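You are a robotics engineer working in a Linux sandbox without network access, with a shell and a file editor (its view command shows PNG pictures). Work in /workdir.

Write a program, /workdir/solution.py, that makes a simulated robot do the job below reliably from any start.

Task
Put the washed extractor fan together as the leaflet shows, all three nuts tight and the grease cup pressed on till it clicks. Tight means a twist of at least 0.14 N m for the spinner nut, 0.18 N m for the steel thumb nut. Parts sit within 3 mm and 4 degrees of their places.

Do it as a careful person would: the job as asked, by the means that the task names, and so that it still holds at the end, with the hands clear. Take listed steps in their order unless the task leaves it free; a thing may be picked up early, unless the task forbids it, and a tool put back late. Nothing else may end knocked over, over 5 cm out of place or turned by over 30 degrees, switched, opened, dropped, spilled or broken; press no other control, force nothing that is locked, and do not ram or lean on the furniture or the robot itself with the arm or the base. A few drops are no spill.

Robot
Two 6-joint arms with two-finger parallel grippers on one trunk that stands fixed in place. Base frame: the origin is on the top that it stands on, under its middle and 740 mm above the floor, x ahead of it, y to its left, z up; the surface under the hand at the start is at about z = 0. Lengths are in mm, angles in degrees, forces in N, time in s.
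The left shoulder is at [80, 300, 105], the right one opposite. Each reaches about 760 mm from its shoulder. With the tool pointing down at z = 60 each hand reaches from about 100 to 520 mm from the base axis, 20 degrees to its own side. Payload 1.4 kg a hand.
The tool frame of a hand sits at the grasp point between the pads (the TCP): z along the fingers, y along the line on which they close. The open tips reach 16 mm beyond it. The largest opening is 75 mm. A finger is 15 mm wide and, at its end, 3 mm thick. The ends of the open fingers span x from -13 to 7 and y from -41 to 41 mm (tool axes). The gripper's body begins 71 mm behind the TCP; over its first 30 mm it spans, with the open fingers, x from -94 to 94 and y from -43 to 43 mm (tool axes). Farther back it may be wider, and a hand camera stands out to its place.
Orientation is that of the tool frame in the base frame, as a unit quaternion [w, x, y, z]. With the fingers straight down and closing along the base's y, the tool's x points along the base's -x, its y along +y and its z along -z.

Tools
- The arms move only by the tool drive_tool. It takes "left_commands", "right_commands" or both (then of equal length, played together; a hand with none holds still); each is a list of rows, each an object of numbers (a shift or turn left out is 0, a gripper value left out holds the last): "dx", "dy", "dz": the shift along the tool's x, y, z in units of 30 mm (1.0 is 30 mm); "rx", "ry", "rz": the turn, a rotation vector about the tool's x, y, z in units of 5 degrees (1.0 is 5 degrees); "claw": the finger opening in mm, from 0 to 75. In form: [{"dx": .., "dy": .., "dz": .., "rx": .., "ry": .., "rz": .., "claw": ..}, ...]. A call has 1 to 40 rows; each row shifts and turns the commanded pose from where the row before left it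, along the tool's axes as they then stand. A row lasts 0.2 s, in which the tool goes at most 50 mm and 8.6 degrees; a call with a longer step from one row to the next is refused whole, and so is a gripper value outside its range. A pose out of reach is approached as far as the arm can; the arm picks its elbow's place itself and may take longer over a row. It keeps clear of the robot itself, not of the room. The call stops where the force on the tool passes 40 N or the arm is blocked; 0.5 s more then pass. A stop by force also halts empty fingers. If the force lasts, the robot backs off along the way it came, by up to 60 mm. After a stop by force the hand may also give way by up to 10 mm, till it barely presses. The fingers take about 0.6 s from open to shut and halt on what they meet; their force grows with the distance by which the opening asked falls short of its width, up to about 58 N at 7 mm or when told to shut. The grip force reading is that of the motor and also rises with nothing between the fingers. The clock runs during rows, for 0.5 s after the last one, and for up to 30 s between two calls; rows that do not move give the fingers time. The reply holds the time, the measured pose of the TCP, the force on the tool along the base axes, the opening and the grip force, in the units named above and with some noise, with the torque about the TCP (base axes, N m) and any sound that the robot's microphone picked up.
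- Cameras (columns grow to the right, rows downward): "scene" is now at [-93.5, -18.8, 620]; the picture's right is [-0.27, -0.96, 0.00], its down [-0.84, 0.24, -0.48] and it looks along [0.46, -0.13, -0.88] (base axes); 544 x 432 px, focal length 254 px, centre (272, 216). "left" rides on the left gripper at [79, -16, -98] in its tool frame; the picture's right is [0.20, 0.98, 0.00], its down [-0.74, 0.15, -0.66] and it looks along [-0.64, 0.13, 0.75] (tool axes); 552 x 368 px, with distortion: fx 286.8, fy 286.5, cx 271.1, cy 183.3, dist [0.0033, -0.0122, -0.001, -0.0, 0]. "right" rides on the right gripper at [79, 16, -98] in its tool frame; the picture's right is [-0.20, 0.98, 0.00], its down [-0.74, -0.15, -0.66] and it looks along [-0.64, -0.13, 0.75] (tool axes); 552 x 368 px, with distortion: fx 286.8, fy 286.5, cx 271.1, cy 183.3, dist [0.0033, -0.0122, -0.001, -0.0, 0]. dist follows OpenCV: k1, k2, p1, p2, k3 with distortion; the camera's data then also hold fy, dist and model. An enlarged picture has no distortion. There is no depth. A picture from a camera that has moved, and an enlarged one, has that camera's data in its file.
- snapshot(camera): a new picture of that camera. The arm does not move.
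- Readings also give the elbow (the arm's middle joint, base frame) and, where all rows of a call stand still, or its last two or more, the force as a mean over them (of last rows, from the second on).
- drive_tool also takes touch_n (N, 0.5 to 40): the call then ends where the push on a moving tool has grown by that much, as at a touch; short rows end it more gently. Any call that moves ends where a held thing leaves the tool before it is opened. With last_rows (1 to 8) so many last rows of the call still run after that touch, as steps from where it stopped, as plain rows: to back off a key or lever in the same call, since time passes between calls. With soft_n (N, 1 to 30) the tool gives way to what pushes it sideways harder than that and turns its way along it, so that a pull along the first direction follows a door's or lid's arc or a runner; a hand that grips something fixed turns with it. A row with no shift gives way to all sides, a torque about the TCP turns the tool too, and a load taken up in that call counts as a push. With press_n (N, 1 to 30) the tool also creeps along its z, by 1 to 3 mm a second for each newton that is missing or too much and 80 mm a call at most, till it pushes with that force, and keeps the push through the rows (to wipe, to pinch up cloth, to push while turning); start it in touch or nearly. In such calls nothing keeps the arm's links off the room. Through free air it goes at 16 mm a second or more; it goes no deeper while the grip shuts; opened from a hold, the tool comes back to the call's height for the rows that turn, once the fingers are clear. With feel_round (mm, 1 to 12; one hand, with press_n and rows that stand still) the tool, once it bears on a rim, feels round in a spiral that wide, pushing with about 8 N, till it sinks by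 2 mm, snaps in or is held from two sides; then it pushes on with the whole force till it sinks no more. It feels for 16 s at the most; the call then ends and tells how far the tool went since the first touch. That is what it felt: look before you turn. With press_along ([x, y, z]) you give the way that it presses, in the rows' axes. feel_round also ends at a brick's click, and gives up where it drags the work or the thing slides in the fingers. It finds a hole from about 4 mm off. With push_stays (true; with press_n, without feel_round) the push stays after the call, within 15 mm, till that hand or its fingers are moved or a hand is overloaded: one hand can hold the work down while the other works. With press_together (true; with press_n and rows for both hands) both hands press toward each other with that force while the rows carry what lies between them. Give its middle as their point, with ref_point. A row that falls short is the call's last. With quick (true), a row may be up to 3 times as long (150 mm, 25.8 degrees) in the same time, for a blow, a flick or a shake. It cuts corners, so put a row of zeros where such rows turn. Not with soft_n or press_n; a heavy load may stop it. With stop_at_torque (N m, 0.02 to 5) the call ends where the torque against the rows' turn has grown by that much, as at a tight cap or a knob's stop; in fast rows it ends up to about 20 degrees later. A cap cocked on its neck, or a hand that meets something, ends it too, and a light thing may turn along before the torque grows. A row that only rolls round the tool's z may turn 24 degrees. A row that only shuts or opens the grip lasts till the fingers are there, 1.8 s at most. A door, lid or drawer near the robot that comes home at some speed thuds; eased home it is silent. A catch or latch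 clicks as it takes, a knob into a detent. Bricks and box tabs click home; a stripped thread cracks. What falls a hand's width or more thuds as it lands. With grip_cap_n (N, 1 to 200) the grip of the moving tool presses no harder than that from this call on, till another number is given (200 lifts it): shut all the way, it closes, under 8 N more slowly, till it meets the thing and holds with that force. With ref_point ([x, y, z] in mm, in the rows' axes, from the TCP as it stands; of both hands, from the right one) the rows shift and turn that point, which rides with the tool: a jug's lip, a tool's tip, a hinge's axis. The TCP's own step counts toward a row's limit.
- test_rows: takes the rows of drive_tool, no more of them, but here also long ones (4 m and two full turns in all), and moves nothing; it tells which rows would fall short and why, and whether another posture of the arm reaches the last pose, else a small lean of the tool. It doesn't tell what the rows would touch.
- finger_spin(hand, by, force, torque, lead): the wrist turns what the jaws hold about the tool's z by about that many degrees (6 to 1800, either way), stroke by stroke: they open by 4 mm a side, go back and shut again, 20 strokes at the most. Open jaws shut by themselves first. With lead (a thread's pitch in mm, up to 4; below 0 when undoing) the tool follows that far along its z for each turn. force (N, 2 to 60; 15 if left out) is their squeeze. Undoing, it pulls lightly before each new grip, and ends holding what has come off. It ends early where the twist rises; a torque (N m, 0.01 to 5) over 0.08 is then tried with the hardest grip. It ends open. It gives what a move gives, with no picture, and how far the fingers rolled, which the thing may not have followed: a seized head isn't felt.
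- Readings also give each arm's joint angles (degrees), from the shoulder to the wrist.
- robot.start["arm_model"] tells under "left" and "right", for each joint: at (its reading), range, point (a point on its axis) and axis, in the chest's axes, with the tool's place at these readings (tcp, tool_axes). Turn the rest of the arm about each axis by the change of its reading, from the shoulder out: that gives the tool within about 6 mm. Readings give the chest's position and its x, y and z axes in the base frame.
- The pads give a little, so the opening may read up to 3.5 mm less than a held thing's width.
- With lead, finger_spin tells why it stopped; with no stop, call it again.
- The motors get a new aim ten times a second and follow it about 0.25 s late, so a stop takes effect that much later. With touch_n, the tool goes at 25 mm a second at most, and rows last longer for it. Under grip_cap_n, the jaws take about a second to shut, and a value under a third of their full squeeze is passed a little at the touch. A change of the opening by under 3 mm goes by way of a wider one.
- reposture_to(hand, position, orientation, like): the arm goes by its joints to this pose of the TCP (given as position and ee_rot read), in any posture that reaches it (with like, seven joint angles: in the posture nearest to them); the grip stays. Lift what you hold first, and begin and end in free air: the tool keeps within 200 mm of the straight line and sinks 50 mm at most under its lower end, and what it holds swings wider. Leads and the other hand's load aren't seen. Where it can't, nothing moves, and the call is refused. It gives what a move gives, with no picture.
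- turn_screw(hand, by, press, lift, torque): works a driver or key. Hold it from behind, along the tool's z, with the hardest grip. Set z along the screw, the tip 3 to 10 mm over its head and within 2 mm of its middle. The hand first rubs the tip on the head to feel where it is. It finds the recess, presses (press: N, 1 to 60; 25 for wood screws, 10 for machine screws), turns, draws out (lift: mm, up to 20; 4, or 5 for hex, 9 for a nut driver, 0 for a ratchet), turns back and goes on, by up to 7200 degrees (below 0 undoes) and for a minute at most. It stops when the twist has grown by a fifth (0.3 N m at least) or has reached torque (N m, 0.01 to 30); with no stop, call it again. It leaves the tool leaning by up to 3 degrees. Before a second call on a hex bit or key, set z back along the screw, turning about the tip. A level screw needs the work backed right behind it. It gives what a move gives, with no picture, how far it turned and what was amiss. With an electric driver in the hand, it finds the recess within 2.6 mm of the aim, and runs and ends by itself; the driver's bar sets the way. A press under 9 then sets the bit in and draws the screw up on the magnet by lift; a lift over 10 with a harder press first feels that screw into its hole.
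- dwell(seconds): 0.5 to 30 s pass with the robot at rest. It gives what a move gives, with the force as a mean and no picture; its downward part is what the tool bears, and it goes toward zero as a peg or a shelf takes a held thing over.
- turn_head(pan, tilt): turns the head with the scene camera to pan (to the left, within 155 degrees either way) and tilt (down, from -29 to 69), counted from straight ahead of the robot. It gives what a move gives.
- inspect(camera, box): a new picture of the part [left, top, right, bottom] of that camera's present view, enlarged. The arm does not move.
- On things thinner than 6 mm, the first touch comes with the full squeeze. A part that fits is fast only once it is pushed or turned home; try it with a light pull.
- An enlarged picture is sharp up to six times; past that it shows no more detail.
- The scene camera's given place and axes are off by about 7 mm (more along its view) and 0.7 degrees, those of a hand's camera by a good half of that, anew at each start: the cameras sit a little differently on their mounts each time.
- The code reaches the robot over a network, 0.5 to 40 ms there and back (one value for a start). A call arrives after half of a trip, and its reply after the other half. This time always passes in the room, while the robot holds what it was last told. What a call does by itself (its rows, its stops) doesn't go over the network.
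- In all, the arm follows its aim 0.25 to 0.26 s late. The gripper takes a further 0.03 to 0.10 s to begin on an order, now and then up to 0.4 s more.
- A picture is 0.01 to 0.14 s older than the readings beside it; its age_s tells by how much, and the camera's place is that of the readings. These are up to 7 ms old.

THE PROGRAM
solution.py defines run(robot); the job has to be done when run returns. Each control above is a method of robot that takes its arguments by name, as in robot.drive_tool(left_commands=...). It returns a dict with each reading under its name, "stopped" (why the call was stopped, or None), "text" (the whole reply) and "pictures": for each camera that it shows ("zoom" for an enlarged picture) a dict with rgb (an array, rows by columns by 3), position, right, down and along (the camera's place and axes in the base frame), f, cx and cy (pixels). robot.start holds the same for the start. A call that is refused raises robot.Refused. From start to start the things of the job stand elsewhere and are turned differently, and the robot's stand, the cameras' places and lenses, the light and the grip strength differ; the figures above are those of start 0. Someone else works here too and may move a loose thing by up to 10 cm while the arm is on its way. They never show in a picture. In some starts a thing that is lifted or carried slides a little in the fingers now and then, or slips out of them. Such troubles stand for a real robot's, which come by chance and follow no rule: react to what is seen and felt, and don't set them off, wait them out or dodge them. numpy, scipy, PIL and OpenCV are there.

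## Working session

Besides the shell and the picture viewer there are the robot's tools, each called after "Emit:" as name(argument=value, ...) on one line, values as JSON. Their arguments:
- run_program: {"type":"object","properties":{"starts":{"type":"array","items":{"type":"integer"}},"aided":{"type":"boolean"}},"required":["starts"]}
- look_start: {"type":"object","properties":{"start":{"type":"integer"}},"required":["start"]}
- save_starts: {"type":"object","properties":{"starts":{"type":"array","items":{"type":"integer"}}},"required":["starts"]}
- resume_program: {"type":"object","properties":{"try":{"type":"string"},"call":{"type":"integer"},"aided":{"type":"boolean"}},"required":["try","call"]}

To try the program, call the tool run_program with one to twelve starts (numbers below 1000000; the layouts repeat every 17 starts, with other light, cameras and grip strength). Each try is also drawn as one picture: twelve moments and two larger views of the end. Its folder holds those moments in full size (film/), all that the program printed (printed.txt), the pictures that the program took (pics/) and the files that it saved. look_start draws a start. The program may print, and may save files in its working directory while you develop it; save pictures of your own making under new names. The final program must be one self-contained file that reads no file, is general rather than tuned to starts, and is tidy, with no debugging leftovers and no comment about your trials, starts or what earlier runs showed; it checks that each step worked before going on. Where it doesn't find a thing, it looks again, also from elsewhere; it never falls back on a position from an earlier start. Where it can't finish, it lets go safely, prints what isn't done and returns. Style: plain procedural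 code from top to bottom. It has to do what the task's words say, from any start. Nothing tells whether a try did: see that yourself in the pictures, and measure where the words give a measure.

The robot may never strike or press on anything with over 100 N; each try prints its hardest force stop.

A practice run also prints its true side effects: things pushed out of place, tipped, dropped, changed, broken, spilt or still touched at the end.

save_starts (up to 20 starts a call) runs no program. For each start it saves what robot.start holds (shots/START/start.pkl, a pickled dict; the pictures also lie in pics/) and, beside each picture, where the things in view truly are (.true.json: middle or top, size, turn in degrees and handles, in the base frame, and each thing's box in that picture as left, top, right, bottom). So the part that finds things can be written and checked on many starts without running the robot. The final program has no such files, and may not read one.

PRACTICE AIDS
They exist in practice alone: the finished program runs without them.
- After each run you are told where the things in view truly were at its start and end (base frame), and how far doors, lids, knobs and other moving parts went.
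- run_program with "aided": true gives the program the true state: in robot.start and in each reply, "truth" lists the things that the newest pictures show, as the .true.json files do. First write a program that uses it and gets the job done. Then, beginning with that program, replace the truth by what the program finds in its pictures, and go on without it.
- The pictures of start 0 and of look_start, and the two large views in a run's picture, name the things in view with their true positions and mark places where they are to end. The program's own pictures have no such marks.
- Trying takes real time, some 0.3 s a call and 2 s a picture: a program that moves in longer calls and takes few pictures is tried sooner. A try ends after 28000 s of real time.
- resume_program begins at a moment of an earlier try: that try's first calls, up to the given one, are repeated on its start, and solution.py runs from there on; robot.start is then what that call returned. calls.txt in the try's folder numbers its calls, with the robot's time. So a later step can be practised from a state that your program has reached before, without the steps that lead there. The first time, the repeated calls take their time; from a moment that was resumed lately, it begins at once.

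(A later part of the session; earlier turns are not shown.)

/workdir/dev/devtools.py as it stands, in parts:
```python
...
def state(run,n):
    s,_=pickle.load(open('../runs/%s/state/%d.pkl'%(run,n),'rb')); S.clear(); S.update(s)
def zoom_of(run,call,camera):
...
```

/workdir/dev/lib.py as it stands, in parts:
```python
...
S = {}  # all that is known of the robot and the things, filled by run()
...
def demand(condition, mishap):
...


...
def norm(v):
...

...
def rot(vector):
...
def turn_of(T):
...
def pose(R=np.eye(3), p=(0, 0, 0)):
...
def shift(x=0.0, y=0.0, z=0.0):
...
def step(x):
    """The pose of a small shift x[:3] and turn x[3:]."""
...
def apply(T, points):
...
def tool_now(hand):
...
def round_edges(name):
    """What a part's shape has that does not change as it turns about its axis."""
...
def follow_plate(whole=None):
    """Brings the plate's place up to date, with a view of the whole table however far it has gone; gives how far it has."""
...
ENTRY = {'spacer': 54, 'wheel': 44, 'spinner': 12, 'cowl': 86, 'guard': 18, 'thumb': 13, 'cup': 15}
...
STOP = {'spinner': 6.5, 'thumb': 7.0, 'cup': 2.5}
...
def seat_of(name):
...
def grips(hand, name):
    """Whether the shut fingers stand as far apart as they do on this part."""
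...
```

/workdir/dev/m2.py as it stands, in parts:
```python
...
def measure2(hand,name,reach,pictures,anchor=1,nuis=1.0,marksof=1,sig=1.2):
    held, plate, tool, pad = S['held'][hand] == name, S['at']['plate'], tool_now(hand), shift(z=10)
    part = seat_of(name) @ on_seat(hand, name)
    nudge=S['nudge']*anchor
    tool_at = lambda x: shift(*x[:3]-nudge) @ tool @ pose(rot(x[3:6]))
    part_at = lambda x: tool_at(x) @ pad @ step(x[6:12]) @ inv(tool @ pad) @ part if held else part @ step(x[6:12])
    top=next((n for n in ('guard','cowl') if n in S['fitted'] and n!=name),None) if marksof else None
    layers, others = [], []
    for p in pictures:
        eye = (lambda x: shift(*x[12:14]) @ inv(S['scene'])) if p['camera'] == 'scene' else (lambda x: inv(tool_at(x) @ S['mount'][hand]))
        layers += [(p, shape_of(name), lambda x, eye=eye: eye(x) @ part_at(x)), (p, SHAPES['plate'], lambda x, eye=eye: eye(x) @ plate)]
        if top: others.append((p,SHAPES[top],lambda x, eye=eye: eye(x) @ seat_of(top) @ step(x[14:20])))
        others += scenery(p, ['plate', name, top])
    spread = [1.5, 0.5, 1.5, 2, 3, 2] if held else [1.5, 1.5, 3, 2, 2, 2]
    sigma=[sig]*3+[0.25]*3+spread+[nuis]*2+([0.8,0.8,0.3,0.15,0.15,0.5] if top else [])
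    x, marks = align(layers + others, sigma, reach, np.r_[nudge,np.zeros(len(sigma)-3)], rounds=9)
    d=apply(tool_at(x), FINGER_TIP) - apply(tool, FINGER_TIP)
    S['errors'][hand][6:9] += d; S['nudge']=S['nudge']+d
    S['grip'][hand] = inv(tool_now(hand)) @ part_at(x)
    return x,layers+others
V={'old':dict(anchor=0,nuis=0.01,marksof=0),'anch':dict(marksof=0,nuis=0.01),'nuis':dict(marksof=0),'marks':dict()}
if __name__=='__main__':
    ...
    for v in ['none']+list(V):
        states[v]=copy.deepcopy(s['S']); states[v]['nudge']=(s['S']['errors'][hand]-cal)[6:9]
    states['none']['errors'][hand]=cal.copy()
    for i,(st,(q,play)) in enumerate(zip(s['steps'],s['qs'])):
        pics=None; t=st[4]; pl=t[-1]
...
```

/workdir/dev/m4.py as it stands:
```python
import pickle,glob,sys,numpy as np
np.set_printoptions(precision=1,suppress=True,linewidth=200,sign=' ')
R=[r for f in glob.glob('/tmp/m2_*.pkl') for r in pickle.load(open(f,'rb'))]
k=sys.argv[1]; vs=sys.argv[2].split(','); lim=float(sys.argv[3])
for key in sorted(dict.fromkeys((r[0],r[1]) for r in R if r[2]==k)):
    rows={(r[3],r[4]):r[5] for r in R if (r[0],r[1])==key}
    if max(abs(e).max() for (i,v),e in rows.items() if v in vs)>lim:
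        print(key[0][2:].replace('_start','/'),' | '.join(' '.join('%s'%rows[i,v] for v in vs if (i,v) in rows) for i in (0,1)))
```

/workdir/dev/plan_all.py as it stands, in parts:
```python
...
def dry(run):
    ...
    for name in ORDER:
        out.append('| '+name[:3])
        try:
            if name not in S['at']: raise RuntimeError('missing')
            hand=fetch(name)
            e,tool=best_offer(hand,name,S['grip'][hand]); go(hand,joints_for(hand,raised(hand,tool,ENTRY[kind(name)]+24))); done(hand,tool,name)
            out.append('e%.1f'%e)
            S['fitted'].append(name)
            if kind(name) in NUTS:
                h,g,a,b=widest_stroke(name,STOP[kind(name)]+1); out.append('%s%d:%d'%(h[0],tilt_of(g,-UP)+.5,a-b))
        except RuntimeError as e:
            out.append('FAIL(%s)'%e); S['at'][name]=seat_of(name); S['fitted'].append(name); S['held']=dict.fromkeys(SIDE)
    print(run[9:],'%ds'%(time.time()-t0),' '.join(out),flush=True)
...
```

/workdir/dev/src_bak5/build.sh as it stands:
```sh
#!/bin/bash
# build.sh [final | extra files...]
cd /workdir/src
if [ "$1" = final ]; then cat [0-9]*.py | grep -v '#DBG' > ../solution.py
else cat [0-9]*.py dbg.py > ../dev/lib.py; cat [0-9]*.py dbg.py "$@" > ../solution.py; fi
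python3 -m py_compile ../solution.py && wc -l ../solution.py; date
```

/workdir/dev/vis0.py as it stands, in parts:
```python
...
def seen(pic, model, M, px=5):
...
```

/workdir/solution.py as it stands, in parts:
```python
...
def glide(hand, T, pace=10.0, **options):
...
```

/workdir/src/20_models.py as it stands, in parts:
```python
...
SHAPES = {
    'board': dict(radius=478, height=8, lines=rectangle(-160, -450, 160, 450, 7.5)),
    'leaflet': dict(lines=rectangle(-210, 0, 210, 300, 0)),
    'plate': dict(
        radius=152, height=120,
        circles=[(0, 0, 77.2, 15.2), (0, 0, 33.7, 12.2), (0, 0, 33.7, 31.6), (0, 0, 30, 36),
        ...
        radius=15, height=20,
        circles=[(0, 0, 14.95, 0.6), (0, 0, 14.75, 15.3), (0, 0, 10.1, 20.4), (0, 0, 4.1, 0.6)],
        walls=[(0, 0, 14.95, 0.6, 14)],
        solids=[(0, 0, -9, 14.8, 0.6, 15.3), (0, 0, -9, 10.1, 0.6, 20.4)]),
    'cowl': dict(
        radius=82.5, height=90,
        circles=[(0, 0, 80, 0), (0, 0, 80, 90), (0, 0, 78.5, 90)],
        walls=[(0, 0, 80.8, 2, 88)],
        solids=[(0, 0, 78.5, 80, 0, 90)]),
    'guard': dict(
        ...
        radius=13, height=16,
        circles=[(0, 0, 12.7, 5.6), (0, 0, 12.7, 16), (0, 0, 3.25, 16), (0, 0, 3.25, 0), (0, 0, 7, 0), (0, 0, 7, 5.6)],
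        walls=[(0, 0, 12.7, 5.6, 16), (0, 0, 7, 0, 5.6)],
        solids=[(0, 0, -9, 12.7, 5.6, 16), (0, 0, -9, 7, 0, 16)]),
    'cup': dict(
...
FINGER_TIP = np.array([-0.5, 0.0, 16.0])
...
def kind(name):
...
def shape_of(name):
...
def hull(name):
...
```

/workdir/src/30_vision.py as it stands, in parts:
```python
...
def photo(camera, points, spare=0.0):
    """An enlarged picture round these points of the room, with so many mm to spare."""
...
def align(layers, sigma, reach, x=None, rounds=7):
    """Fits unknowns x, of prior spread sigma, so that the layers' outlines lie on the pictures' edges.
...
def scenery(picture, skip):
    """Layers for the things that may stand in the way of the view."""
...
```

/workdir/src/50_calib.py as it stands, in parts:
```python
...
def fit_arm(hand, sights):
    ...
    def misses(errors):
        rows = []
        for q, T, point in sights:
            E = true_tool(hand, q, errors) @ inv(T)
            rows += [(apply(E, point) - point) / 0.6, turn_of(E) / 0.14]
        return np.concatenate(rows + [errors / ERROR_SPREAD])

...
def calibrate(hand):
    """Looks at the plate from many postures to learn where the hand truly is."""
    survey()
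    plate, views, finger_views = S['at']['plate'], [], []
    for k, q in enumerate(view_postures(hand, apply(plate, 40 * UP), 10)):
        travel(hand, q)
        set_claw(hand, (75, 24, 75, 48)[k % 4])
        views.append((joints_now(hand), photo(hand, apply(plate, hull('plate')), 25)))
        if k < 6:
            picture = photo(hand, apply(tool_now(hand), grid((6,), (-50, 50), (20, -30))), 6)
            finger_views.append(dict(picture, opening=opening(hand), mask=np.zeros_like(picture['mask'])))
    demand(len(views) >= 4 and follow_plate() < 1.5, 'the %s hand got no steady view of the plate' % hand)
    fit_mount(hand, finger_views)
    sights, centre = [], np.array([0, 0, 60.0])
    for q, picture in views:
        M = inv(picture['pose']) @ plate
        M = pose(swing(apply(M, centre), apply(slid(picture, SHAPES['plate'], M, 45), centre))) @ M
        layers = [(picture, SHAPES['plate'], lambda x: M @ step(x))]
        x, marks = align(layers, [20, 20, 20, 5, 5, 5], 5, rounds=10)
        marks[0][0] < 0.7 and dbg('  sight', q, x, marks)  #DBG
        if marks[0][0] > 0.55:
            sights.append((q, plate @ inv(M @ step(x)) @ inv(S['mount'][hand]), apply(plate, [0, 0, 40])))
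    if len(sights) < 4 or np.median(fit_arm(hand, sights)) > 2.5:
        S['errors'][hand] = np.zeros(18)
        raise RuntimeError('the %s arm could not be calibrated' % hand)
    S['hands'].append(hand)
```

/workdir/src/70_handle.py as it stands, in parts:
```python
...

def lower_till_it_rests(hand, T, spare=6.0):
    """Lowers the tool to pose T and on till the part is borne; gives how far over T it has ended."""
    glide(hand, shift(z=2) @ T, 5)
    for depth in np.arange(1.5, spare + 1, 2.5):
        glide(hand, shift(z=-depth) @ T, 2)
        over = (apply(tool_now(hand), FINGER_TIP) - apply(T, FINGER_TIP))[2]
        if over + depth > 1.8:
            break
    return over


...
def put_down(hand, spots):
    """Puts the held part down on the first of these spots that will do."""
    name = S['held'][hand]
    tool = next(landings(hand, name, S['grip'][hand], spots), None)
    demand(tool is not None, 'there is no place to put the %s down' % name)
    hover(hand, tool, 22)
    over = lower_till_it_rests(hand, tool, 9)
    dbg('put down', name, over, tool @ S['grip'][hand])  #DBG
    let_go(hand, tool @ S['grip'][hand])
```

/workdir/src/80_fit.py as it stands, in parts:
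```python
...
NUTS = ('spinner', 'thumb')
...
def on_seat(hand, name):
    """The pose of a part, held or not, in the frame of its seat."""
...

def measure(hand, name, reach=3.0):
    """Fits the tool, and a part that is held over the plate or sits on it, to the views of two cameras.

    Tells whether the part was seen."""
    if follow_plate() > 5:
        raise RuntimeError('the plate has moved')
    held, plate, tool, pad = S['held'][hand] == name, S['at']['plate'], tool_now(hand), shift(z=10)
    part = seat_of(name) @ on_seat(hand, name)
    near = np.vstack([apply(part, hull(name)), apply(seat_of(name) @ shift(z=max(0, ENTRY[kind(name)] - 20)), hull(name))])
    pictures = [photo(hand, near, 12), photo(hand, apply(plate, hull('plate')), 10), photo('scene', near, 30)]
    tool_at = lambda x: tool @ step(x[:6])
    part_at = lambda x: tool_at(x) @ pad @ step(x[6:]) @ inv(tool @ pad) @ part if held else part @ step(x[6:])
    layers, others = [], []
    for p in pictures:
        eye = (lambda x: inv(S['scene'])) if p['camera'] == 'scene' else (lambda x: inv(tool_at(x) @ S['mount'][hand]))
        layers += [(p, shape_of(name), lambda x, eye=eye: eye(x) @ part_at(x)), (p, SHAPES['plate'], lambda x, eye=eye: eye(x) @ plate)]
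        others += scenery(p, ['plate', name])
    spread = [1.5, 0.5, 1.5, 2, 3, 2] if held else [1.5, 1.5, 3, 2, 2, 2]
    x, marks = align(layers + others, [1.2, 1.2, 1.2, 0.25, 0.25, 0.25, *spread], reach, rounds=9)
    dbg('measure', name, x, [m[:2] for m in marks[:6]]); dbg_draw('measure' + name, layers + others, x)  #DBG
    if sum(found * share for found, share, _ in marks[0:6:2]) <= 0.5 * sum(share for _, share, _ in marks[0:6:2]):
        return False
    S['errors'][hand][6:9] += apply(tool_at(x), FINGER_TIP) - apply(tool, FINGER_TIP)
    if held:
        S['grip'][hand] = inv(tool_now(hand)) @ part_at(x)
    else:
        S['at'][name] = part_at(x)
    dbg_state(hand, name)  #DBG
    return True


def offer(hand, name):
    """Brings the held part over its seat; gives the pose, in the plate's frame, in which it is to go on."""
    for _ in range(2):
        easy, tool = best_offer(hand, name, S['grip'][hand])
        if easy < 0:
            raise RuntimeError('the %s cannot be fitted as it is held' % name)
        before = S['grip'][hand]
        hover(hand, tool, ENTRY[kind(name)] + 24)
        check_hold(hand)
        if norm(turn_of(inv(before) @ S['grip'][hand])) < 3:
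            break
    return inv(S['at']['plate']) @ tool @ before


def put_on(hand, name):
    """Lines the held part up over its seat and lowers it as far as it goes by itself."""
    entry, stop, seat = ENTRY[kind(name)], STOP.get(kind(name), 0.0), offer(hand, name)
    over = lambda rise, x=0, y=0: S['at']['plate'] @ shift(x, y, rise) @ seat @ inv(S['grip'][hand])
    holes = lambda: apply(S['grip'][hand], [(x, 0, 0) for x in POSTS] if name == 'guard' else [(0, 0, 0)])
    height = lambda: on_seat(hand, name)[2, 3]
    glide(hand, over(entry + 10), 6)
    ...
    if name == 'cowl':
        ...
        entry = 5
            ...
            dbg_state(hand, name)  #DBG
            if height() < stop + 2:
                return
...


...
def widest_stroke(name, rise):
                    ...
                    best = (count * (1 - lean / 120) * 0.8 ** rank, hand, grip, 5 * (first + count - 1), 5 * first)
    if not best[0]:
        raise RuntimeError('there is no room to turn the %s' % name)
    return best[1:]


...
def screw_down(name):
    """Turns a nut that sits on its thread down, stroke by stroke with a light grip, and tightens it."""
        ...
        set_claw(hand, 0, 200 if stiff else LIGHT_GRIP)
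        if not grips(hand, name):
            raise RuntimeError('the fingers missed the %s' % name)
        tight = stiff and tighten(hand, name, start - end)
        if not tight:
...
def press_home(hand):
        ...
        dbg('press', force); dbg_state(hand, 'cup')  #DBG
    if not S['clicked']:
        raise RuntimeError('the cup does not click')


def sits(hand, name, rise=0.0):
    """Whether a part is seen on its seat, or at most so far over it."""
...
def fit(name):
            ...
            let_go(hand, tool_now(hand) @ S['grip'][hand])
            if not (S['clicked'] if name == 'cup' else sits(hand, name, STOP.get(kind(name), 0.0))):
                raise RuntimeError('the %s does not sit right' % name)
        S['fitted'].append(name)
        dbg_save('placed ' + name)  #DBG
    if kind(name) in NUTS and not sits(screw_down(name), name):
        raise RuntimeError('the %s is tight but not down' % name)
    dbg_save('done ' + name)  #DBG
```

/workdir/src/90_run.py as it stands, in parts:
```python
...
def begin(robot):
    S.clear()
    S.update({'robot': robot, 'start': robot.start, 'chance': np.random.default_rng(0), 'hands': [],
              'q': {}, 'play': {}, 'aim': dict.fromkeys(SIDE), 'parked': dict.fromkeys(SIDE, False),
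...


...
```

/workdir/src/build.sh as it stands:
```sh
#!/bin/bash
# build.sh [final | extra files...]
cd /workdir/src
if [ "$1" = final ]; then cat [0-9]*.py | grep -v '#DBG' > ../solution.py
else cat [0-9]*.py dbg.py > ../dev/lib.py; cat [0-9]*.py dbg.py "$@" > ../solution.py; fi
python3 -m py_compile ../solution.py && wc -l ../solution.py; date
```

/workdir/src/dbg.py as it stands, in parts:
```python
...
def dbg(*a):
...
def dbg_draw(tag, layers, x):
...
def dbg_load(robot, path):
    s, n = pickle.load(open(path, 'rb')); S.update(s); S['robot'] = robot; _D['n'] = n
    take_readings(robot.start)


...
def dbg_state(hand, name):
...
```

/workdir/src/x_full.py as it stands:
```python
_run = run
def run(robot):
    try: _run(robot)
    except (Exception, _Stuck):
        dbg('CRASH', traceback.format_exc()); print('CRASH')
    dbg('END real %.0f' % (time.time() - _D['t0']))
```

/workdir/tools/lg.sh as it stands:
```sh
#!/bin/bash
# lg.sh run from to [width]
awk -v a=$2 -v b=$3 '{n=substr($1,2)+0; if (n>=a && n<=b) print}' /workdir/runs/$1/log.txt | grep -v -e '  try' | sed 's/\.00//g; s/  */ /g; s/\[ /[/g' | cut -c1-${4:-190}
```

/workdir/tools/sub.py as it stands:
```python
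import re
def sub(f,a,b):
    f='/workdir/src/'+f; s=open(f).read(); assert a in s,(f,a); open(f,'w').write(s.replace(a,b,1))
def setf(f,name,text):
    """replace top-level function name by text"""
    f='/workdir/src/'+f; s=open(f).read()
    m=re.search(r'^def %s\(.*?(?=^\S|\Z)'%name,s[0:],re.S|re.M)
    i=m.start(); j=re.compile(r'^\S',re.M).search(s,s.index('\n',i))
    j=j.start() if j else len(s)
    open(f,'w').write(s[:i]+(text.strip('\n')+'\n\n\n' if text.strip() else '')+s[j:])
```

```bash
cd /workdir/dev && PYTHONPATH=../tools python3 - <<'EOF'
from sub import *
sub('20_models.py',"circles=[(0, 0, 14.95, 0.6), (0, 0, 14.75, 15.3), (0, 0, 10.1, 20.4), (0, 0, 4.1, 0.6)],","circles=[(0, 0, 14.95, 0.6), (0, 0, 14.75, 15), (0, 0, 10.1, 20), (0, 0, 4.1, 0.6)],")
sub('20_models.py',"solids=[(0, 0, -9, 14.8, 0.6, 15.3), (0, 0, -9, 10.1, 0.6, 20.4)]","solids=[(0, 0, -9, 14.8, 0.6, 15), (0, 0, -9, 10.1, 0.6, 20)]")
sub('20_models.py',"""circles=[(0, 0, 80, 0), (0, 0, 80, 90), (0, 0, 78.5, 90)],
        walls=[(0, 0, 80.8, 2, 88)],
        solids=[(0, 0, 78.5, 80, 0, 90)]""","""circles=[(0, 0, r, z) for r in (80.6, 78.8) for z in (0, 90)],
        walls=[(0, 0, 81.2, 2, 88)],
        solids=[(0, 0, 78.8, 80.6, 0, 90)]""")
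sub('20_models.py',"""circles=[(0, 0, 12.7, 5.6), (0, 0, 12.7, 16), (0, 0, 3.25, 16), (0, 0, 3.25, 0), (0, 0, 7, 0), (0, 0, 7, 5.6)],
        walls=[(0, 0, 12.7, 5.6, 16), (0, 0, 7, 0, 5.6)],
        solids=[(0, 0, -9, 12.7, 5.6, 16), (0, 0, -9, 7, 0, 16)]""","""circles=[(0, 0, 12.72, 5), (0, 0, 12.72, 16), (0, 0, 3.35, 16), (0, 0, 3.35, 0), (0, 0, 7, 0), (0, 0, 7, 5)],
        walls=[(0, 0, 12.72, 5, 16), (0, 0, 7, 0, 5)],
        solids=[(0, 0, -9, 12.72, 5, 16), (0, 0, -9, 7, 0, 16)]""")
s=open('m2.py').read()
s=s.replace("""top=next((n for n in ('guard','cowl') if n in S['fitted'] and n!=name),None) if marksof else None""","""top=next((n for n in ('guard','spinner','wheel','spacer')[:marksof] if n in S['fitted'] and n!=name),None)""")
s=s.replace("others.append((p,SHAPES[top],","others.append((p,SHAPES[top] if top=='guard' else dict(round_edges(top),veils=SHAPES[top].get('veils',[])),")
s=s.replace("([0.8,0.8,0.3,0.15,0.15,0.5] if top else [])","([0.8,0.8,0.3,0.15,0.15,0.5] if top=='guard' else [0.4,0.4,0.3,0.15,0.15,0.5])")
s=s.replace("V={'old':dict(anchor=0,nuis=0.01,marksof=0),'anch':dict(marksof=0,nuis=0.01),'nuis':dict(marksof=0),'marks':dict()}","V={'nuis':dict(marksof=0),'marks':dict(marksof=4),'mark0':dict(marksof=4,nuis=0.3),'marks2':dict(marksof=4,sig=0.9)}")
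s=s.replace("""            x=None
""","""            x=None
            for _ in range(2*(i==0)):
                g0=S['grip'][hand]; pad=shift(z=10); moved=lambda x: pad@step(x)@inv(pad)@g0
                S['grip'][hand]=moved(align([(pics[0],shape_of(name),lambda x: inv(S['mount'][hand])@moved(x))],[2,.5,2,1.5,3,2],2,rounds=5)[0])
""")
s=s.replace("states[v]['nudge']=(s['S']['errors'][hand]-cal)[6:9]","states[v]['nudge']=np.zeros(3); states[v]['errors'][hand]=cal.copy()")
s=s.replace("zip(s['steps'],s['qs'])","zip(s['steps'][:3],s['qs'])")
open('m2.py','w').write(s)
EOF
../src/build.sh x_full.py; export OMP_NUM_THREADS=1 OPENBLAS_NUM_THREADS=1; (python3 m2.py 0/2 & python3 m2.py 1/2; wait) 2>&1 | tail -5; python3 m3.py
```

```text
2098 ../solution.py
spacer   none   n 35  z mean 0.27 sd 0.59 min -1.0 max 2.4 | lat rms 0.90 max 2.6
spacer   nuis   n 35  z mean -0.06 sd 0.54 min -1.0 max 1.9 | lat rms 0.57 max 1.1
spacer   marks  n 35  z mean -0.06 sd 0.54 min -1.0 max 1.9 | lat rms 0.57 max 1.1
spacer   mark0  n 35  z mean -0.06 sd 0.54 min -1.0 max 1.9 | lat rms 0.57 max 1.2
spacer   marks2 n 35  z mean -0.05 sd 0.54 min -1.0 max 1.9 | lat rms 0.57 max 1.1

wheel    none   n 32  z mean 0.31 sd 0.65 min -0.7 max 2.6 | lat rms 4.92 max 6.3
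wheel    nuis   n 32  z mean 0.13 sd 0.43 min -0.8 max 1.7 | lat rms 4.80 max 5.5
wheel    marks  n 32  z mean 0.12 sd 0.43 min -0.8 max 1.7 | lat rms 4.80 max 5.5
wheel    mark0  n 32  z mean 0.12 sd 0.43 min -0.8 max 1.7 | lat rms 4.81 max 5.5
wheel    marks2 n 32  z mean 0.13 sd 0.44 min -0.8 max 1.7 | lat rms 4.81 max 5.5

spinner  none   n 31  z mean 0.31 sd 0.49 min -0.6 max 1.5 | lat rms 0.70 max 1.3
spinner  nuis   n 31  z mean -0.10 sd 0.49 min -1.0 max 0.7 | lat rms 0.63 max 1.0
spinner  marks  n 31  z mean -0.05 sd 0.52 min -1.0 max 1.0 | lat rms 0.56 max 0.9
spinner  mark0  n 31  z mean -0.05 sd 0.52 min -1.0 max 1.0 | lat rms 0.56 max 0.9
spinner  marks2 n 31  z mean -0.04 sd 0.51 min -1.0 max 1.0 | lat rms 0.56 max 0.9

cowl     none   n 40  z mean 0.67 sd 0.70 min -1.4 max 2.3 | lat rms 1.04 max 2.1
cowl     nuis   n 40  z mean 0.68 sd 0.94 min -1.0 max 2.8 | lat rms 1.34 max 2.9
cowl     marks  n 40  z mean 0.15 sd 0.50 min -1.0 max 1.3 | lat rms 0.98 max 1.7
cowl     mark0  n 40  z mean 0.15 sd 0.50 min -1.0 max 1.3 | lat rms 0.96 max 1.7
cowl     marks2 n 40  z mean 0.16 sd 0.50 min -1.0 max 1.3 | lat rms 0.98 max 1.7

guard    none   n 28  z mean 0.49 sd 0.69 min -0.5 max 2.1 | lat rms 0.92 max 2.2
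guard    nuis   n 28  z mean 0.23 sd 0.63 min -1.1 max 2.0 | lat rms 0.98 max 2.7
guard    marks  n 28  z mean 0.23 sd 0.63 min -1.1 max 2.0 | lat rms 0.98 max 2.7
guard    mark0  n 28  z mean 0.21 sd 0.62 min -1.1 max 1.9 | lat rms 0.97 max 2.7
guard    marks2 n 28  z mean 0.25 sd 0.59 min -0.9 max 2.0 | lat rms 0.94 max 2.5

thumb    none   n 70  z mean 0.64 sd 0.98 min -2.8 max 3.7 | lat rms 1.67 max 3.7
thumb    nuis   n 70  z mean -0.12 sd 1.07 min -3.6 max 2.2 | lat rms 1.37 max 3.1
thumb    marks  n 70  z mean -0.24 sd 0.85 min -3.0 max 1.6 | lat rms 1.27 max 2.7
thumb    mark0  n 70  z mean -0.21 sd 0.82 min -3.1 max 1.6 | lat rms 1.30 max 3.1
thumb    marks2 n 70  z mean -0.23 sd 0.85 min -3.0 max 1.5 | lat rms 1.29 max 3.0

cup      none   n 24  z mean 0.41 sd 0.38 min -0.4 max 1.2 | lat rms 1.11 max 2.1
cup      nuis   n 24  z mean 0.71 sd 0.46 min -0.3 max 1.6 | lat rms 0.94 max 1.5
cup      marks  n 24  z mean 0.34 sd 0.33 min -0.2 max 1.3 | lat rms 0.72 max 1.3
cup      mark0  n 24  z mean 0.35 sd 0.34 min -0.2 max 1.3 | lat rms 0.82 max 1.5
cup      marks2 n 24  z mean 0.35 sd 0.32 min -0.2 max 1.3 | lat rms 0.73 max 1.3

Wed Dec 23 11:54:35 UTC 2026
```

```bash
cd /workdir/dev && python3 m4.py thumb none,mark0 2.3; python3 m4.py spacer none,mark0 1.5; python3 m4.py guard none,mark0 1.8; cd ..; grep -e level -e '] arm' -e mount -e '  sight \[' runs/031_start98/log.txt | cut -c1-260; tools/lg.sh 031_start98 1135 1170 230 | grep -v settle
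```

```text
7/61 [ 1.5  0.7  0.5] [ 1.8 -0.1 -0.6] | [ 1.5  0.8 -0.7] [ 2.6 -0.  -1.5]
0/87 [-2.3 -0.5  0.9] [-1.1 -0.6  0. ] | [-2.4 -0.1  0.5] [-0.7 -0.3 -0.9]
0/93 [ 1.8 -1.7  0.9] [ 1.   1.2  1.2] | [ 2.5 -1.6  1.7] [ 1.  -0.1  1.6]
0/93 [ 0.4 -2.9  2.1] [-1.3 -0.6 -1.8] | [ 0.1 -2.2  3.7] [-0.9  0.9 -0.3]
0/95 [-0.   2.3  1.5] [ 0.5  1.2  0.3] | [-0.2  2.5  1.4] [ 0.7  1.6  0.3]
0/97 [ 2.9 -1.4  1.8] [ 2.7 -1.2  0.8] | [ 3.  -1.   1.6] [ 2.9 -1.1  0.4]
1/101 [-2.6 -0.8  1.1] [-1.6 -0.8  0.5] | [-1.8 -0.3  2.1] [-0.5 -0.5  0.6]
1/102 [-1.2  2.   0.8] [-0.6  1.7  0.5] | [-1.2  2.4  0.3] [ 0.1  2.  -0.6]
1/109 [-2.8 -0.   2.3] [-1.8 -1.2  0.7] | [-2.8 -0.6  1.9] [-0.9 -1.1  0.7]
1/109 [-2.6  1.6  1.1] [-0.6  1.5  0.1] | [-3.2  1.9  0.6] [-0.9  1.5 -0.2]
1/98 [-1.   0.6 -2.5] [-1.4  0.7 -3.4] | [-1.3  0.5 -2.5] [-1.4  0.7 -3.1]
7/55 [-1.4 -0.1 -0.5] [ 0.1 -0.6 -0.5] | [-1.7  0.4 -0.2] [-0.1 -0.1 -0.7]
0/98 [ 0.6  0.   0.5] [-0.4  0.1 -0.1] | [ 0.5 -0.2  1.7] [-0.3 -0.2  0.7]
1/101 [-2.2  0.   0.5] [-0.7 -0.5 -0.2] | [-2.6 -0.2  0.4] [-0.8 -0.2 -0.1]
1/105 [-0.4  0.7  2.3] [-0.3  0.5  2.2] | [ 0.  -0.2  2.4] [ 0.6 -0.1  1.9]
1/107 [-1.5  0.2  0.2] [ 0.2  0.3 -0.2] | [-1.3 -0.9  0.2] [ 0.4 -0.1  0. ]
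7/61 [ 0.1 -0.  -0.4] [ 0.6  0.4 -1.9] | [-0.  -0.4  0.7] [ 0.5  0.5  0.3]
7/65 [ 2.5  0.1  0. ] [ 2.2 -0.5  0.4] | [ 2.  -0.3 -0.4] [ 1.8 -0.6 -0.1]
0/93 [ 1.3 -0.5 -0. ] [ 1.8  0.2 -0.8] | [ 1.4  0.5 -0.5] [ 1.4  1.3 -1.1]
0/97 [ 2.1 -0.8  0.4] [ 2.3  0.4  0.1] | [ 2.2 -0.1  1.2] [ 2.4  1.1  0.7]
1/109 [-1.5  0.8  1.1] [-1.5 -0.3  1.2] | [-1.4  0.8  2. ] [-1.1 -0.4  1.9]
1/89 [ 0.1 -0.1  1.6] [ 0.2 -0.3 -0.3] | [-0.6 -0.4  2.1] [-0.5 -0.8 -0.1]
[20 16s] level [-0.51 -0.24 10.43 -0.35  0.09 -0.07 -5.65 -5.93 -0.    0.   -0.    1.07 -2.69 -7.3   1.07 -0.12 -0.28 -0.1 ] ((0.80 1.00 [170.58 191.05 257.24 302.94 282.47 216.28]) (0.83 1.00 [1011.01  963.83  782.08  647.51  694.7   876.45]) (0.88 1.00 [957.
[96 86s] mount left [ 2.29 -0.97  5.56 -0.3  -0.24 -0.04] ((0.99 0.88 [151.64 141.29  92.29  53.63  63.97 112.98]) (0.98 1.00 [147.43 128.61  72.17  34.56  53.38 109.81]) (0.93 0.88 [138.18 127.6   85.84  54.67  65.26 107.01]) (0.94 1.00 [159.19 144.64  95.92 
[96 86s]   sight [-77.07 -23.58 117.99  58.68   6.39 -24.8 ] [ 2.63 -0.02  0.58 -1.62 -3.46  3.92] ((0.67 0.84 [348.26 179.45  51.5   92.36 261.16 389.11]))
[96 86s]   sight [-36.64 -26.19 118.39  66.28 -19.69   6.8 ] [-2.53 -3.38  1.23 -2.02 -1.27  2.28] ((0.66 0.74 [169.22 176.49 203.5  223.25 215.99 188.97]))
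[96 86s]   sight [-71.64 -11.67  90.39  77.26  11.78  36.81] [ 0.24 -1.47 -0.85 -2.39 -1.96  4.87] ((0.67 0.87 [330.39 366.67 308.41 213.87 177.59 235.85]))
[96 86s] arm left [ 0.31 -0.31  0.6   1.25 -0.64 -5.18 10.61  3.82  5.52  1.15 -0.14  0.   -1.13  0.59  1.26  0.2  -0.08  0.  ] [2.64 2.61 3.79 3.14 5.35 7.23 1.45 2.91 1.06 1.31]
[162 144s] mount left [ 2.28 -0.88  5.52 -0.26 -0.22 -0.03] ((0.97 0.83 [143.68 130.73  82.26  46.75  59.7  108.17]) (0.98 0.99 [144.03 128.68  77.86  42.39  57.74 108.56]) (0.95 0.83 [121.17 109.23  71.57  45.86  57.79  95.45]) (0.98 0.99 [164.34 149.61  98.2
[162 144s] arm left [ 0.35  0.13 -0.31  2.06 -0.69 -5.14 11.    2.65 -1.09  0.62 -0.43  0.   -0.84  0.28  0.15 -0.06  0.09  0.04] [4.44 2.26 2.79 6.25 6.09 1.63 0.91 1.9  0.6  2.22]
[223 198s] mount right [-1.73  0.81  0.02  0.28 -0.39 -0.23] ((0.97 0.84 [150.98 110.7   60.77  51.12  91.4  141.33]) (0.99 1.00 [165.36 125.3   65.58  45.93  85.99 145.7 ]) (0.97 0.84 [159.07 113.89  59.82  50.93  96.11 150.18]) (0.99 0.98 [191.44 143.75  79.
[223 198s] arm right [ 0.47  0.47  0.34  0.26 -1.03 -3.65  7.39  0.54 -0.52 -0.37 -0.68  0.   -0.29  0.1  -3.48  0.09 -0.19  0.04] [0.81 2.37 0.9  0.83 1.2  0.72 0.54 0.31 1.16 0.71]
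[617 678s]    ! drive_tool stopped in row 18 (right hand): the torque grew by the amount asked; the commanded pose is now the measured one (stopped in row 18 (right hand): the torque grew by the amount asked; the commanded pose is now the measured one)
[1001 1180s]    ! drive_tool stopped in row 21 (right hand): the torque grew by the amount asked; the commanded pose is now the measured one (stopped in row 21 (right hand): the torque grew by the amount asked; the commanded pose is now the measured one)
[1294 1529s]    ! drive_tool stopped in row 21 (right hand): the torque grew by the amount asked; the commanded pose is now the measured one (stopped in row 21 (right hand): the torque grew by the amount asked; the commanded pose is now the measured one)
[1140 1318s] measure thumb 2 [-0.29 -0.31 0.51 0.14 0.03 0.03 0.13 -0. -0.16 -0.16 0.36 0.03] ((0.78 0.56) (0.96 0.04) (0.70 0.57) (0.89 0.11) (0.77 0.38) (0.92 0.13))
[1140 1318s] at P[1.19 0.11 17.03] z[0.0, 06, 1.0] h119.9 F [-1.5 -0.2 -1.5] M [0.01 0. 0.03] w 25 T (((343 -278 123) 45 0) ((346 -81 144) 136 179)) (((344 -179 68) -90 0))
[1143 1321s] at P[0.36 1.2 15.07] z[-0.0, 07, 1.0] h119.9 F [0.7 -0.4 -0.1] M [0.01 0.02 0. ] w 25 T (((343 -278 123) 45 0) ((347 -81 142) 136 179)) (((344 -179 68) -90 0))
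[1144 1322s] at P[0.25 1.36 9.29] z[-0.01, 0.02, 1.0] h119.9 F [0.5 1. 3.1] M [0.01 0. 0.01] w 25 T (((343 -278 123) 45 0) ((347 -80 136) 136 179)) (((344 -179 68) -90 0))
[1145 1323s] at P[0.33 1.45 9.69] z[0.01, -0.012, 1.0] h119.8 F [2. 1.2 2.9] M [-0.02 0.04 0.01] w 25 T (((343 -278 123) 45 0) ((347 -81 136) 136 178)) (((344 -179 68) -90 0))
[1147 1325s] at P[1.01 -0.13 9.06] z[04, -04, 1.0] h119.8 F [-0.1 -0.7 3.1] M [0.05 0.06 -0.02] w 25 T (((343 -278 123) 45 0) ((346 -82 136) 136 179)) (((344 -179 68) -90 0))
[1153 1327s] measure thumb 2 [-0.13 -0.1 -0.02 0.15 0.09 -0. -0.12 -0.01 0.25 -0.43 0.14 0.09] ((0.80 0.57) (0.93 0.04) (0.72 0.58) (0.88 0.11) (0.72 0.35) (0.93 0.13))
[1153 1327s] at P[-0.03 0.52 16.8 ] z[05, 02, 1.0] h119.9 F [0.9 0.2 -0.5] M [-0.02 -0.02 0. ] w 25 T (((343 -278 123) 45 0) ((346 -80 144) 136 179)) (((344 -179 68) -90 0))
[1157 1331s] at P[-1.13 0.88 15.28] z[07, 06, 1.0] h119.9 F [0.2 0.2 -0.1] M [-0.02 -0.03 0. ] w 25 T (((343 -278 123) 45 0) ((346 -79 142) 136 179)) (((344 -179 68) -90 0))
[1158 1333s] at P[-1.07 1.41 9.12] z[-05, 0.02, 1.0] h119.9 F [-1.4 -1.1 0.1] M [0.01 -0.01 0.01] w 25 T (((343 -278 123) 45 0) ((347 -79 136) 136 179)) (((344 -179 68) -90 0))
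[1159 1334s] at P[-1.05 1.52 9.22] z[0.011, -04, 1.0] h119.8 F [2.2 1.1 2.8] M [0.01 0.05 0.01] w 25 T (((343 -278 123) 45 0) ((347 -79 136) 136 179)) (((344 -179 68) -90 0))
[1161 1336s] at P[-0.82 1.36 8.91] z[07, -05, 1.0] h119.9 F [-0.3 -0.2 3.1] M [0.02 0.01 0. ] w 25 T (((343 -278 123) 45 0) ((347 -79 136) 136 178)) (((344 -179 68) -90 0))
[1161 1336s] SAVE on thumb 2 real 2183 cpu 274 rss 340
[1168 1339s] measure thumb 2 [-0.34 0.05 0.72 0.02 -0.04 -0.03 -3.1 -4.39 3.54 0.99 -2.25 -0. ] ((0.21 1) (0.96 0.04) (0.20 1) (0.91 0.10) (0.04 0.60) (0.94 0.13))
[1168 1339s] TROUBLE RuntimeError('the thumb 2 does not sit right') fit:1904
[1170 1339s] SAVE trouble real 2192 cpu 275 rss 340
```

```bash
cd /workdir/dev && PYTHONPATH=../tools python3 - <<'EOF'
from sub import *
setf('80_fit.py','measure','''
def measure(hand, name, reach=3.0):
    """Fits the tool, and a part that is held over the plate or sits on it, to the views of two cameras.

    The plate and the uppermost part on its middle serve as landmarks. Tells whether the part was seen."""
    demand(follow_plate() < 5, 'the plate has moved')
    held, plate, tool, pad = S['held'][hand] == name, S['at']['plate'], tool_now(hand), shift(z=10)
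    part, so_far = seat_of(name) @ on_seat(hand, name), (S['errors'][hand] - S['calibration'][hand])[6:9]
    near = np.vstack([apply(part, hull(name)), apply(seat_of(name) @ shift(z=max(0, ENTRY[kind(name)] - 20)), hull(name))])
    pictures = [photo(hand, near, 12), photo(hand, apply(plate, hull('plate')), 10), photo('scene', near, 30)]
    tool_at = lambda x: shift(*x[:3] - so_far) @ tool @ pose(rot(x[3:6]))
    part_at = lambda x: tool_at(x) @ pad @ step(x[6:12]) @ inv(tool @ pad) @ part if held else part @ step(x[6:12])
    landmark = [other for other in ('guard', 'spinner') if other in S['fitted'] and other != name][:1]
    layers, others = [], []
    for p in pictures:
        eye = (lambda x: inv(S['scene'])) if p['camera'] == 'scene' else (lambda x: inv(tool_at(x) @ S['mount'][hand]))
        layers += [(p, shape_of(name), lambda x, eye=eye: eye(x) @ part_at(x)), (p, SHAPES['plate'], lambda x, eye=eye: eye(x) @ plate)]
        others += [(p, SHAPES[other], lambda x, eye=eye, T=seat_of(other): eye(x) @ T @ step(x[12:])) for other in landmark]
        others += scenery(p, ['plate', name] + landmark)
    spread = [1.5, 0.5, 1.5, 2, 3, 2] if held else [1.5, 1.5, 3, 2, 2, 2]
    play = 0.8 if 'guard' in landmark else 0.4
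    sigma = [1.2, 1.2, 1.2, 0.25, 0.25, 0.25, *spread, play, play, 0.3, 0.15, 0.15, 0.5]
    x, marks = align(layers + others, sigma, reach, np.r_[so_far, np.zeros(15)], rounds=9)
    dbg('measure', name, x, [m[:2] for m in marks[:7]]); dbg_draw('measure' + name, layers + others, x)  #DBG
    if sum(found * share for found, share, _ in marks[0:6:2]) <= 0.5 * sum(share for _, share, _ in marks[0:6:2]):
        return False
    S['errors'][hand][6:9] += apply(tool_at(x), FINGER_TIP) - apply(tool, FINGER_TIP)
    if held:
        S['grip'][hand] = inv(tool_now(hand)) @ part_at(x)
    else:
        S['at'][name] = part_at(x)
    dbg_state(hand, name)  #DBG
    return True
''')
sub('80_fit.py',"if height() < stop + 2:","if height() < stop + min(0.45 * (entry - stop), 3):")
sub('50_calib.py',"    S['hands'].append(hand)\n","    S['calibration'][hand] = S['errors'][hand].copy()\n")
sub('50_calib.py',"""            rows += [(apply(E, point) - point) / 0.6, turn_of(E) / 0.14]""","""            far = max(1, norm(T[:3, 3] - point) / 300)
            rows += [(apply(E, point) - point) / (0.6 * far), turn_of(E) / (0.14 * far)]""")
sub('90_run.py',"'hands': [],","'calibration': {},")
import re,glob
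for f in glob.glob('../src/[0-9]*.py'):
    s=open(f).read(); open(f,'w').write(s.replace("S['hands']","S['calibration']"))
# demand conversion
sub('80_fit.py',"""        if easy < 0:
            raise RuntimeError('the %s cannot be fitted as it is held' % name)
""","""        demand(easy > 0, 'the %s cannot be fitted as it is held' % name)
""")
sub('80_fit.py',"""    if not best[0]:
        raise RuntimeError('there is no room to turn the %s' % name)
""","""    demand(best[0], 'there is no room to turn the %s' % name)
""")
sub('80_fit.py',"""        if not grips(hand, name):
            raise RuntimeError('the fingers missed the %s' % name)
""","""        demand(grips(hand, name), 'the fingers missed the %s' % name)
""")
sub('80_fit.py',"""    if not S['clicked']:
        raise RuntimeError('the cup does not click')
""","""    demand(S['clicked'], 'the cup does not click')
""")
sub('80_fit.py',"""            if not (S['clicked'] if name == 'cup' else sits(hand, name, STOP.get(kind(name), 0.0))):
                raise RuntimeError('the %s does not sit right' % name)
""","""            demand(S['clicked'] if name == 'cup' else sits(hand, name, STOP.get(kind(name), 0.0)), 'the %s does not sit right' % name)
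""")
sub('80_fit.py',"""    if kind(name) in NUTS and not sits(screw_down(name), name):
        raise RuntimeError('the %s is tight but not down' % name)
""","""    if kind(name) in NUTS:
        demand(sits(screw_down(name), name), 'the %s is tight but not down' % name)
""")
sub('dbg.py',"S.update(s); S['robot'] = robot;","S.update(s); S['robot'] = robot; 'hands' in S and S.setdefault('calibration', {h: S['errors'][h].copy() for h in S['hands']});")
s=open('devtools.py').read().replace("S.clear(); S.update(s)","S.clear(); S.update(s); 'hands' in S and S.setdefault('calibration', {h: S['errors'][h].copy() for h in S['hands']})"); open('devtools.py','w').write(s)
EOF
cd ..; src/build.sh x_full.py
python3 - <<'EOF'
import cv2,glob,numpy as np
ims=[]
for r in ('031_start89','030_start89'):
    fs=sorted(glob.glob('/workdir/runs/%s/dbg/*trouble.jpg'%r))
    for f in fs[2:8]:
        im=cv2.resize(cv2.imread(f)[20:260,130:410],None,fx=1.9,fy=1.5); cv2.putText(im,r[:3]+' '+f.split('/')[-1][:4],(5,15),0,.5,(0,0,255),1); ims.append(im)
cv2.imwrite('/tmp/m.jpg',np.vstack([np.hstack(ims[i:i+3]) for i in (0,3,6,9)]))
EOF
```

```text
2097 ../solution.py
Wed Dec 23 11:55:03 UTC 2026
```

View /tmp/m.jpg

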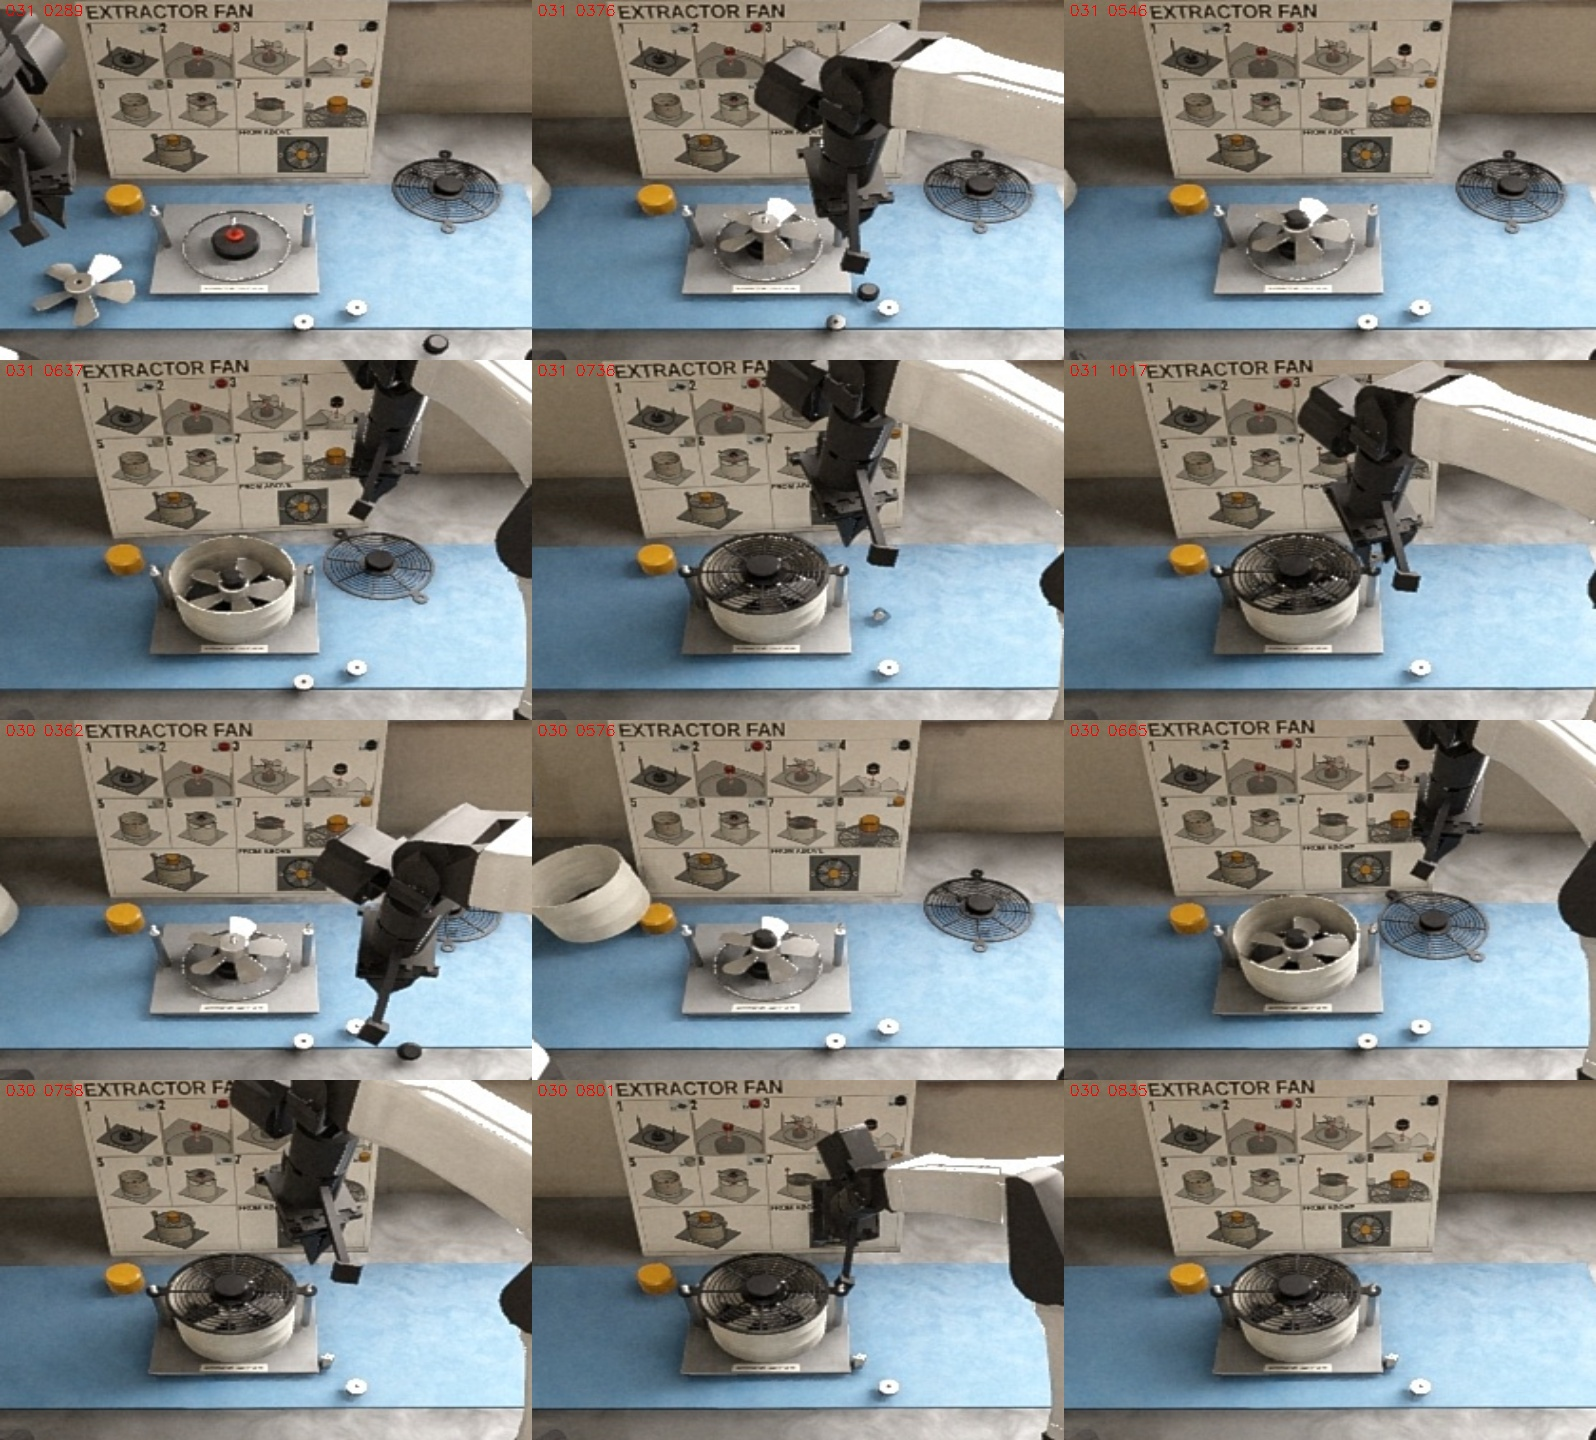

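```bash
cd /workdir/dev && PYTHONPATH=../tools python3 - <<'EOF'
from sub import *
setf('70_handle.py','lower_till_it_rests','''
def lower_till_it_rests(hand, T, spare):
    """Lowers the tool to pose T, and on by up to so many mm, till it stays behind its aim because the part is borne."""
    glide(hand, shift(z=2) @ T, 5)
    for depth in np.arange(1.5, spare + 1, 2.5):
        glide(hand, shift(z=-depth) @ T, 2)
        if (apply(tool_now(hand), FINGER_TIP) - apply(T, FINGER_TIP))[2] + depth > 1.8:
            break
''')
sub('70_handle.py',"    over = lower_till_it_rests(hand, tool, 9)\n    dbg('put down', name, over, tool","    lower_till_it_rests(hand, tool, 9)\n    dbg('put down', name, tool")
EOF
cd ..; src/build.sh final; python3 -m pyflakes solution.py 2>&1 | head; python3 - <<'EOF'
import ast,re
src=open('/workdir/solution.py').read(); t=ast.parse(src)
names=[n.name for n in t.body if isinstance(n,ast.FunctionDef)]+[x.id for n in t.body if isinstance(n,ast.Assign) for tg in n.targets for x in ast.walk(tg) if isinstance(x,ast.Name)]
loads=[x.id for x in ast.walk(t) if isinstance(x,ast.Name) and isinstance(x.ctx,ast.Load)]
print('unused top:',[n for n in names if n not in loads])
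for f in [n for n in t.body if isinstance(n,ast.FunctionDef)]:
    st={x.id for x in ast.walk(f) if isinstance(x,ast.Name) and isinstance(x.ctx,ast.Store)}|{a.arg for a in f.args.args}
    ld={x.id for x in ast.walk(f) if isinstance(x,ast.Name) and isinstance(x.ctx,ast.Load)}
    if st-ld-{'_'}: print('unused in',f.name,st-ld-{'_'})
    if st&set(names): print('shadow in',f.name,st&set(names))
print('long lines',[(i+1,len(l)) for i,l in enumerate(src.split('\n')) if len(l)>135]); print(re.findall(r'\n{4,}',src), 'dbg' in src)
EOF
```

```text
1958 ../solution.py
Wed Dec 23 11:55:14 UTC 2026
python3.13: No module named pyflakes
unused top: ['run']
shadow in finger_shape {'opening'}
shadow in finger_blocks {'opening'}
shadow in plain {'fit'}
shadow in sure {'fit'}
shadow in find_plate {'lift'}
shadow in search {'fit'}
shadow in review {'fit'}
shadow in locate {'fit'}
shadow in sight {'fit'}
long lines [(484, 154), (983, 138), (1074, 140), (1109, 143), (1340, 136), (1505, 139), (1657, 136), (1749, 138), (1771, 139), (1784, 141)]
[] False
```

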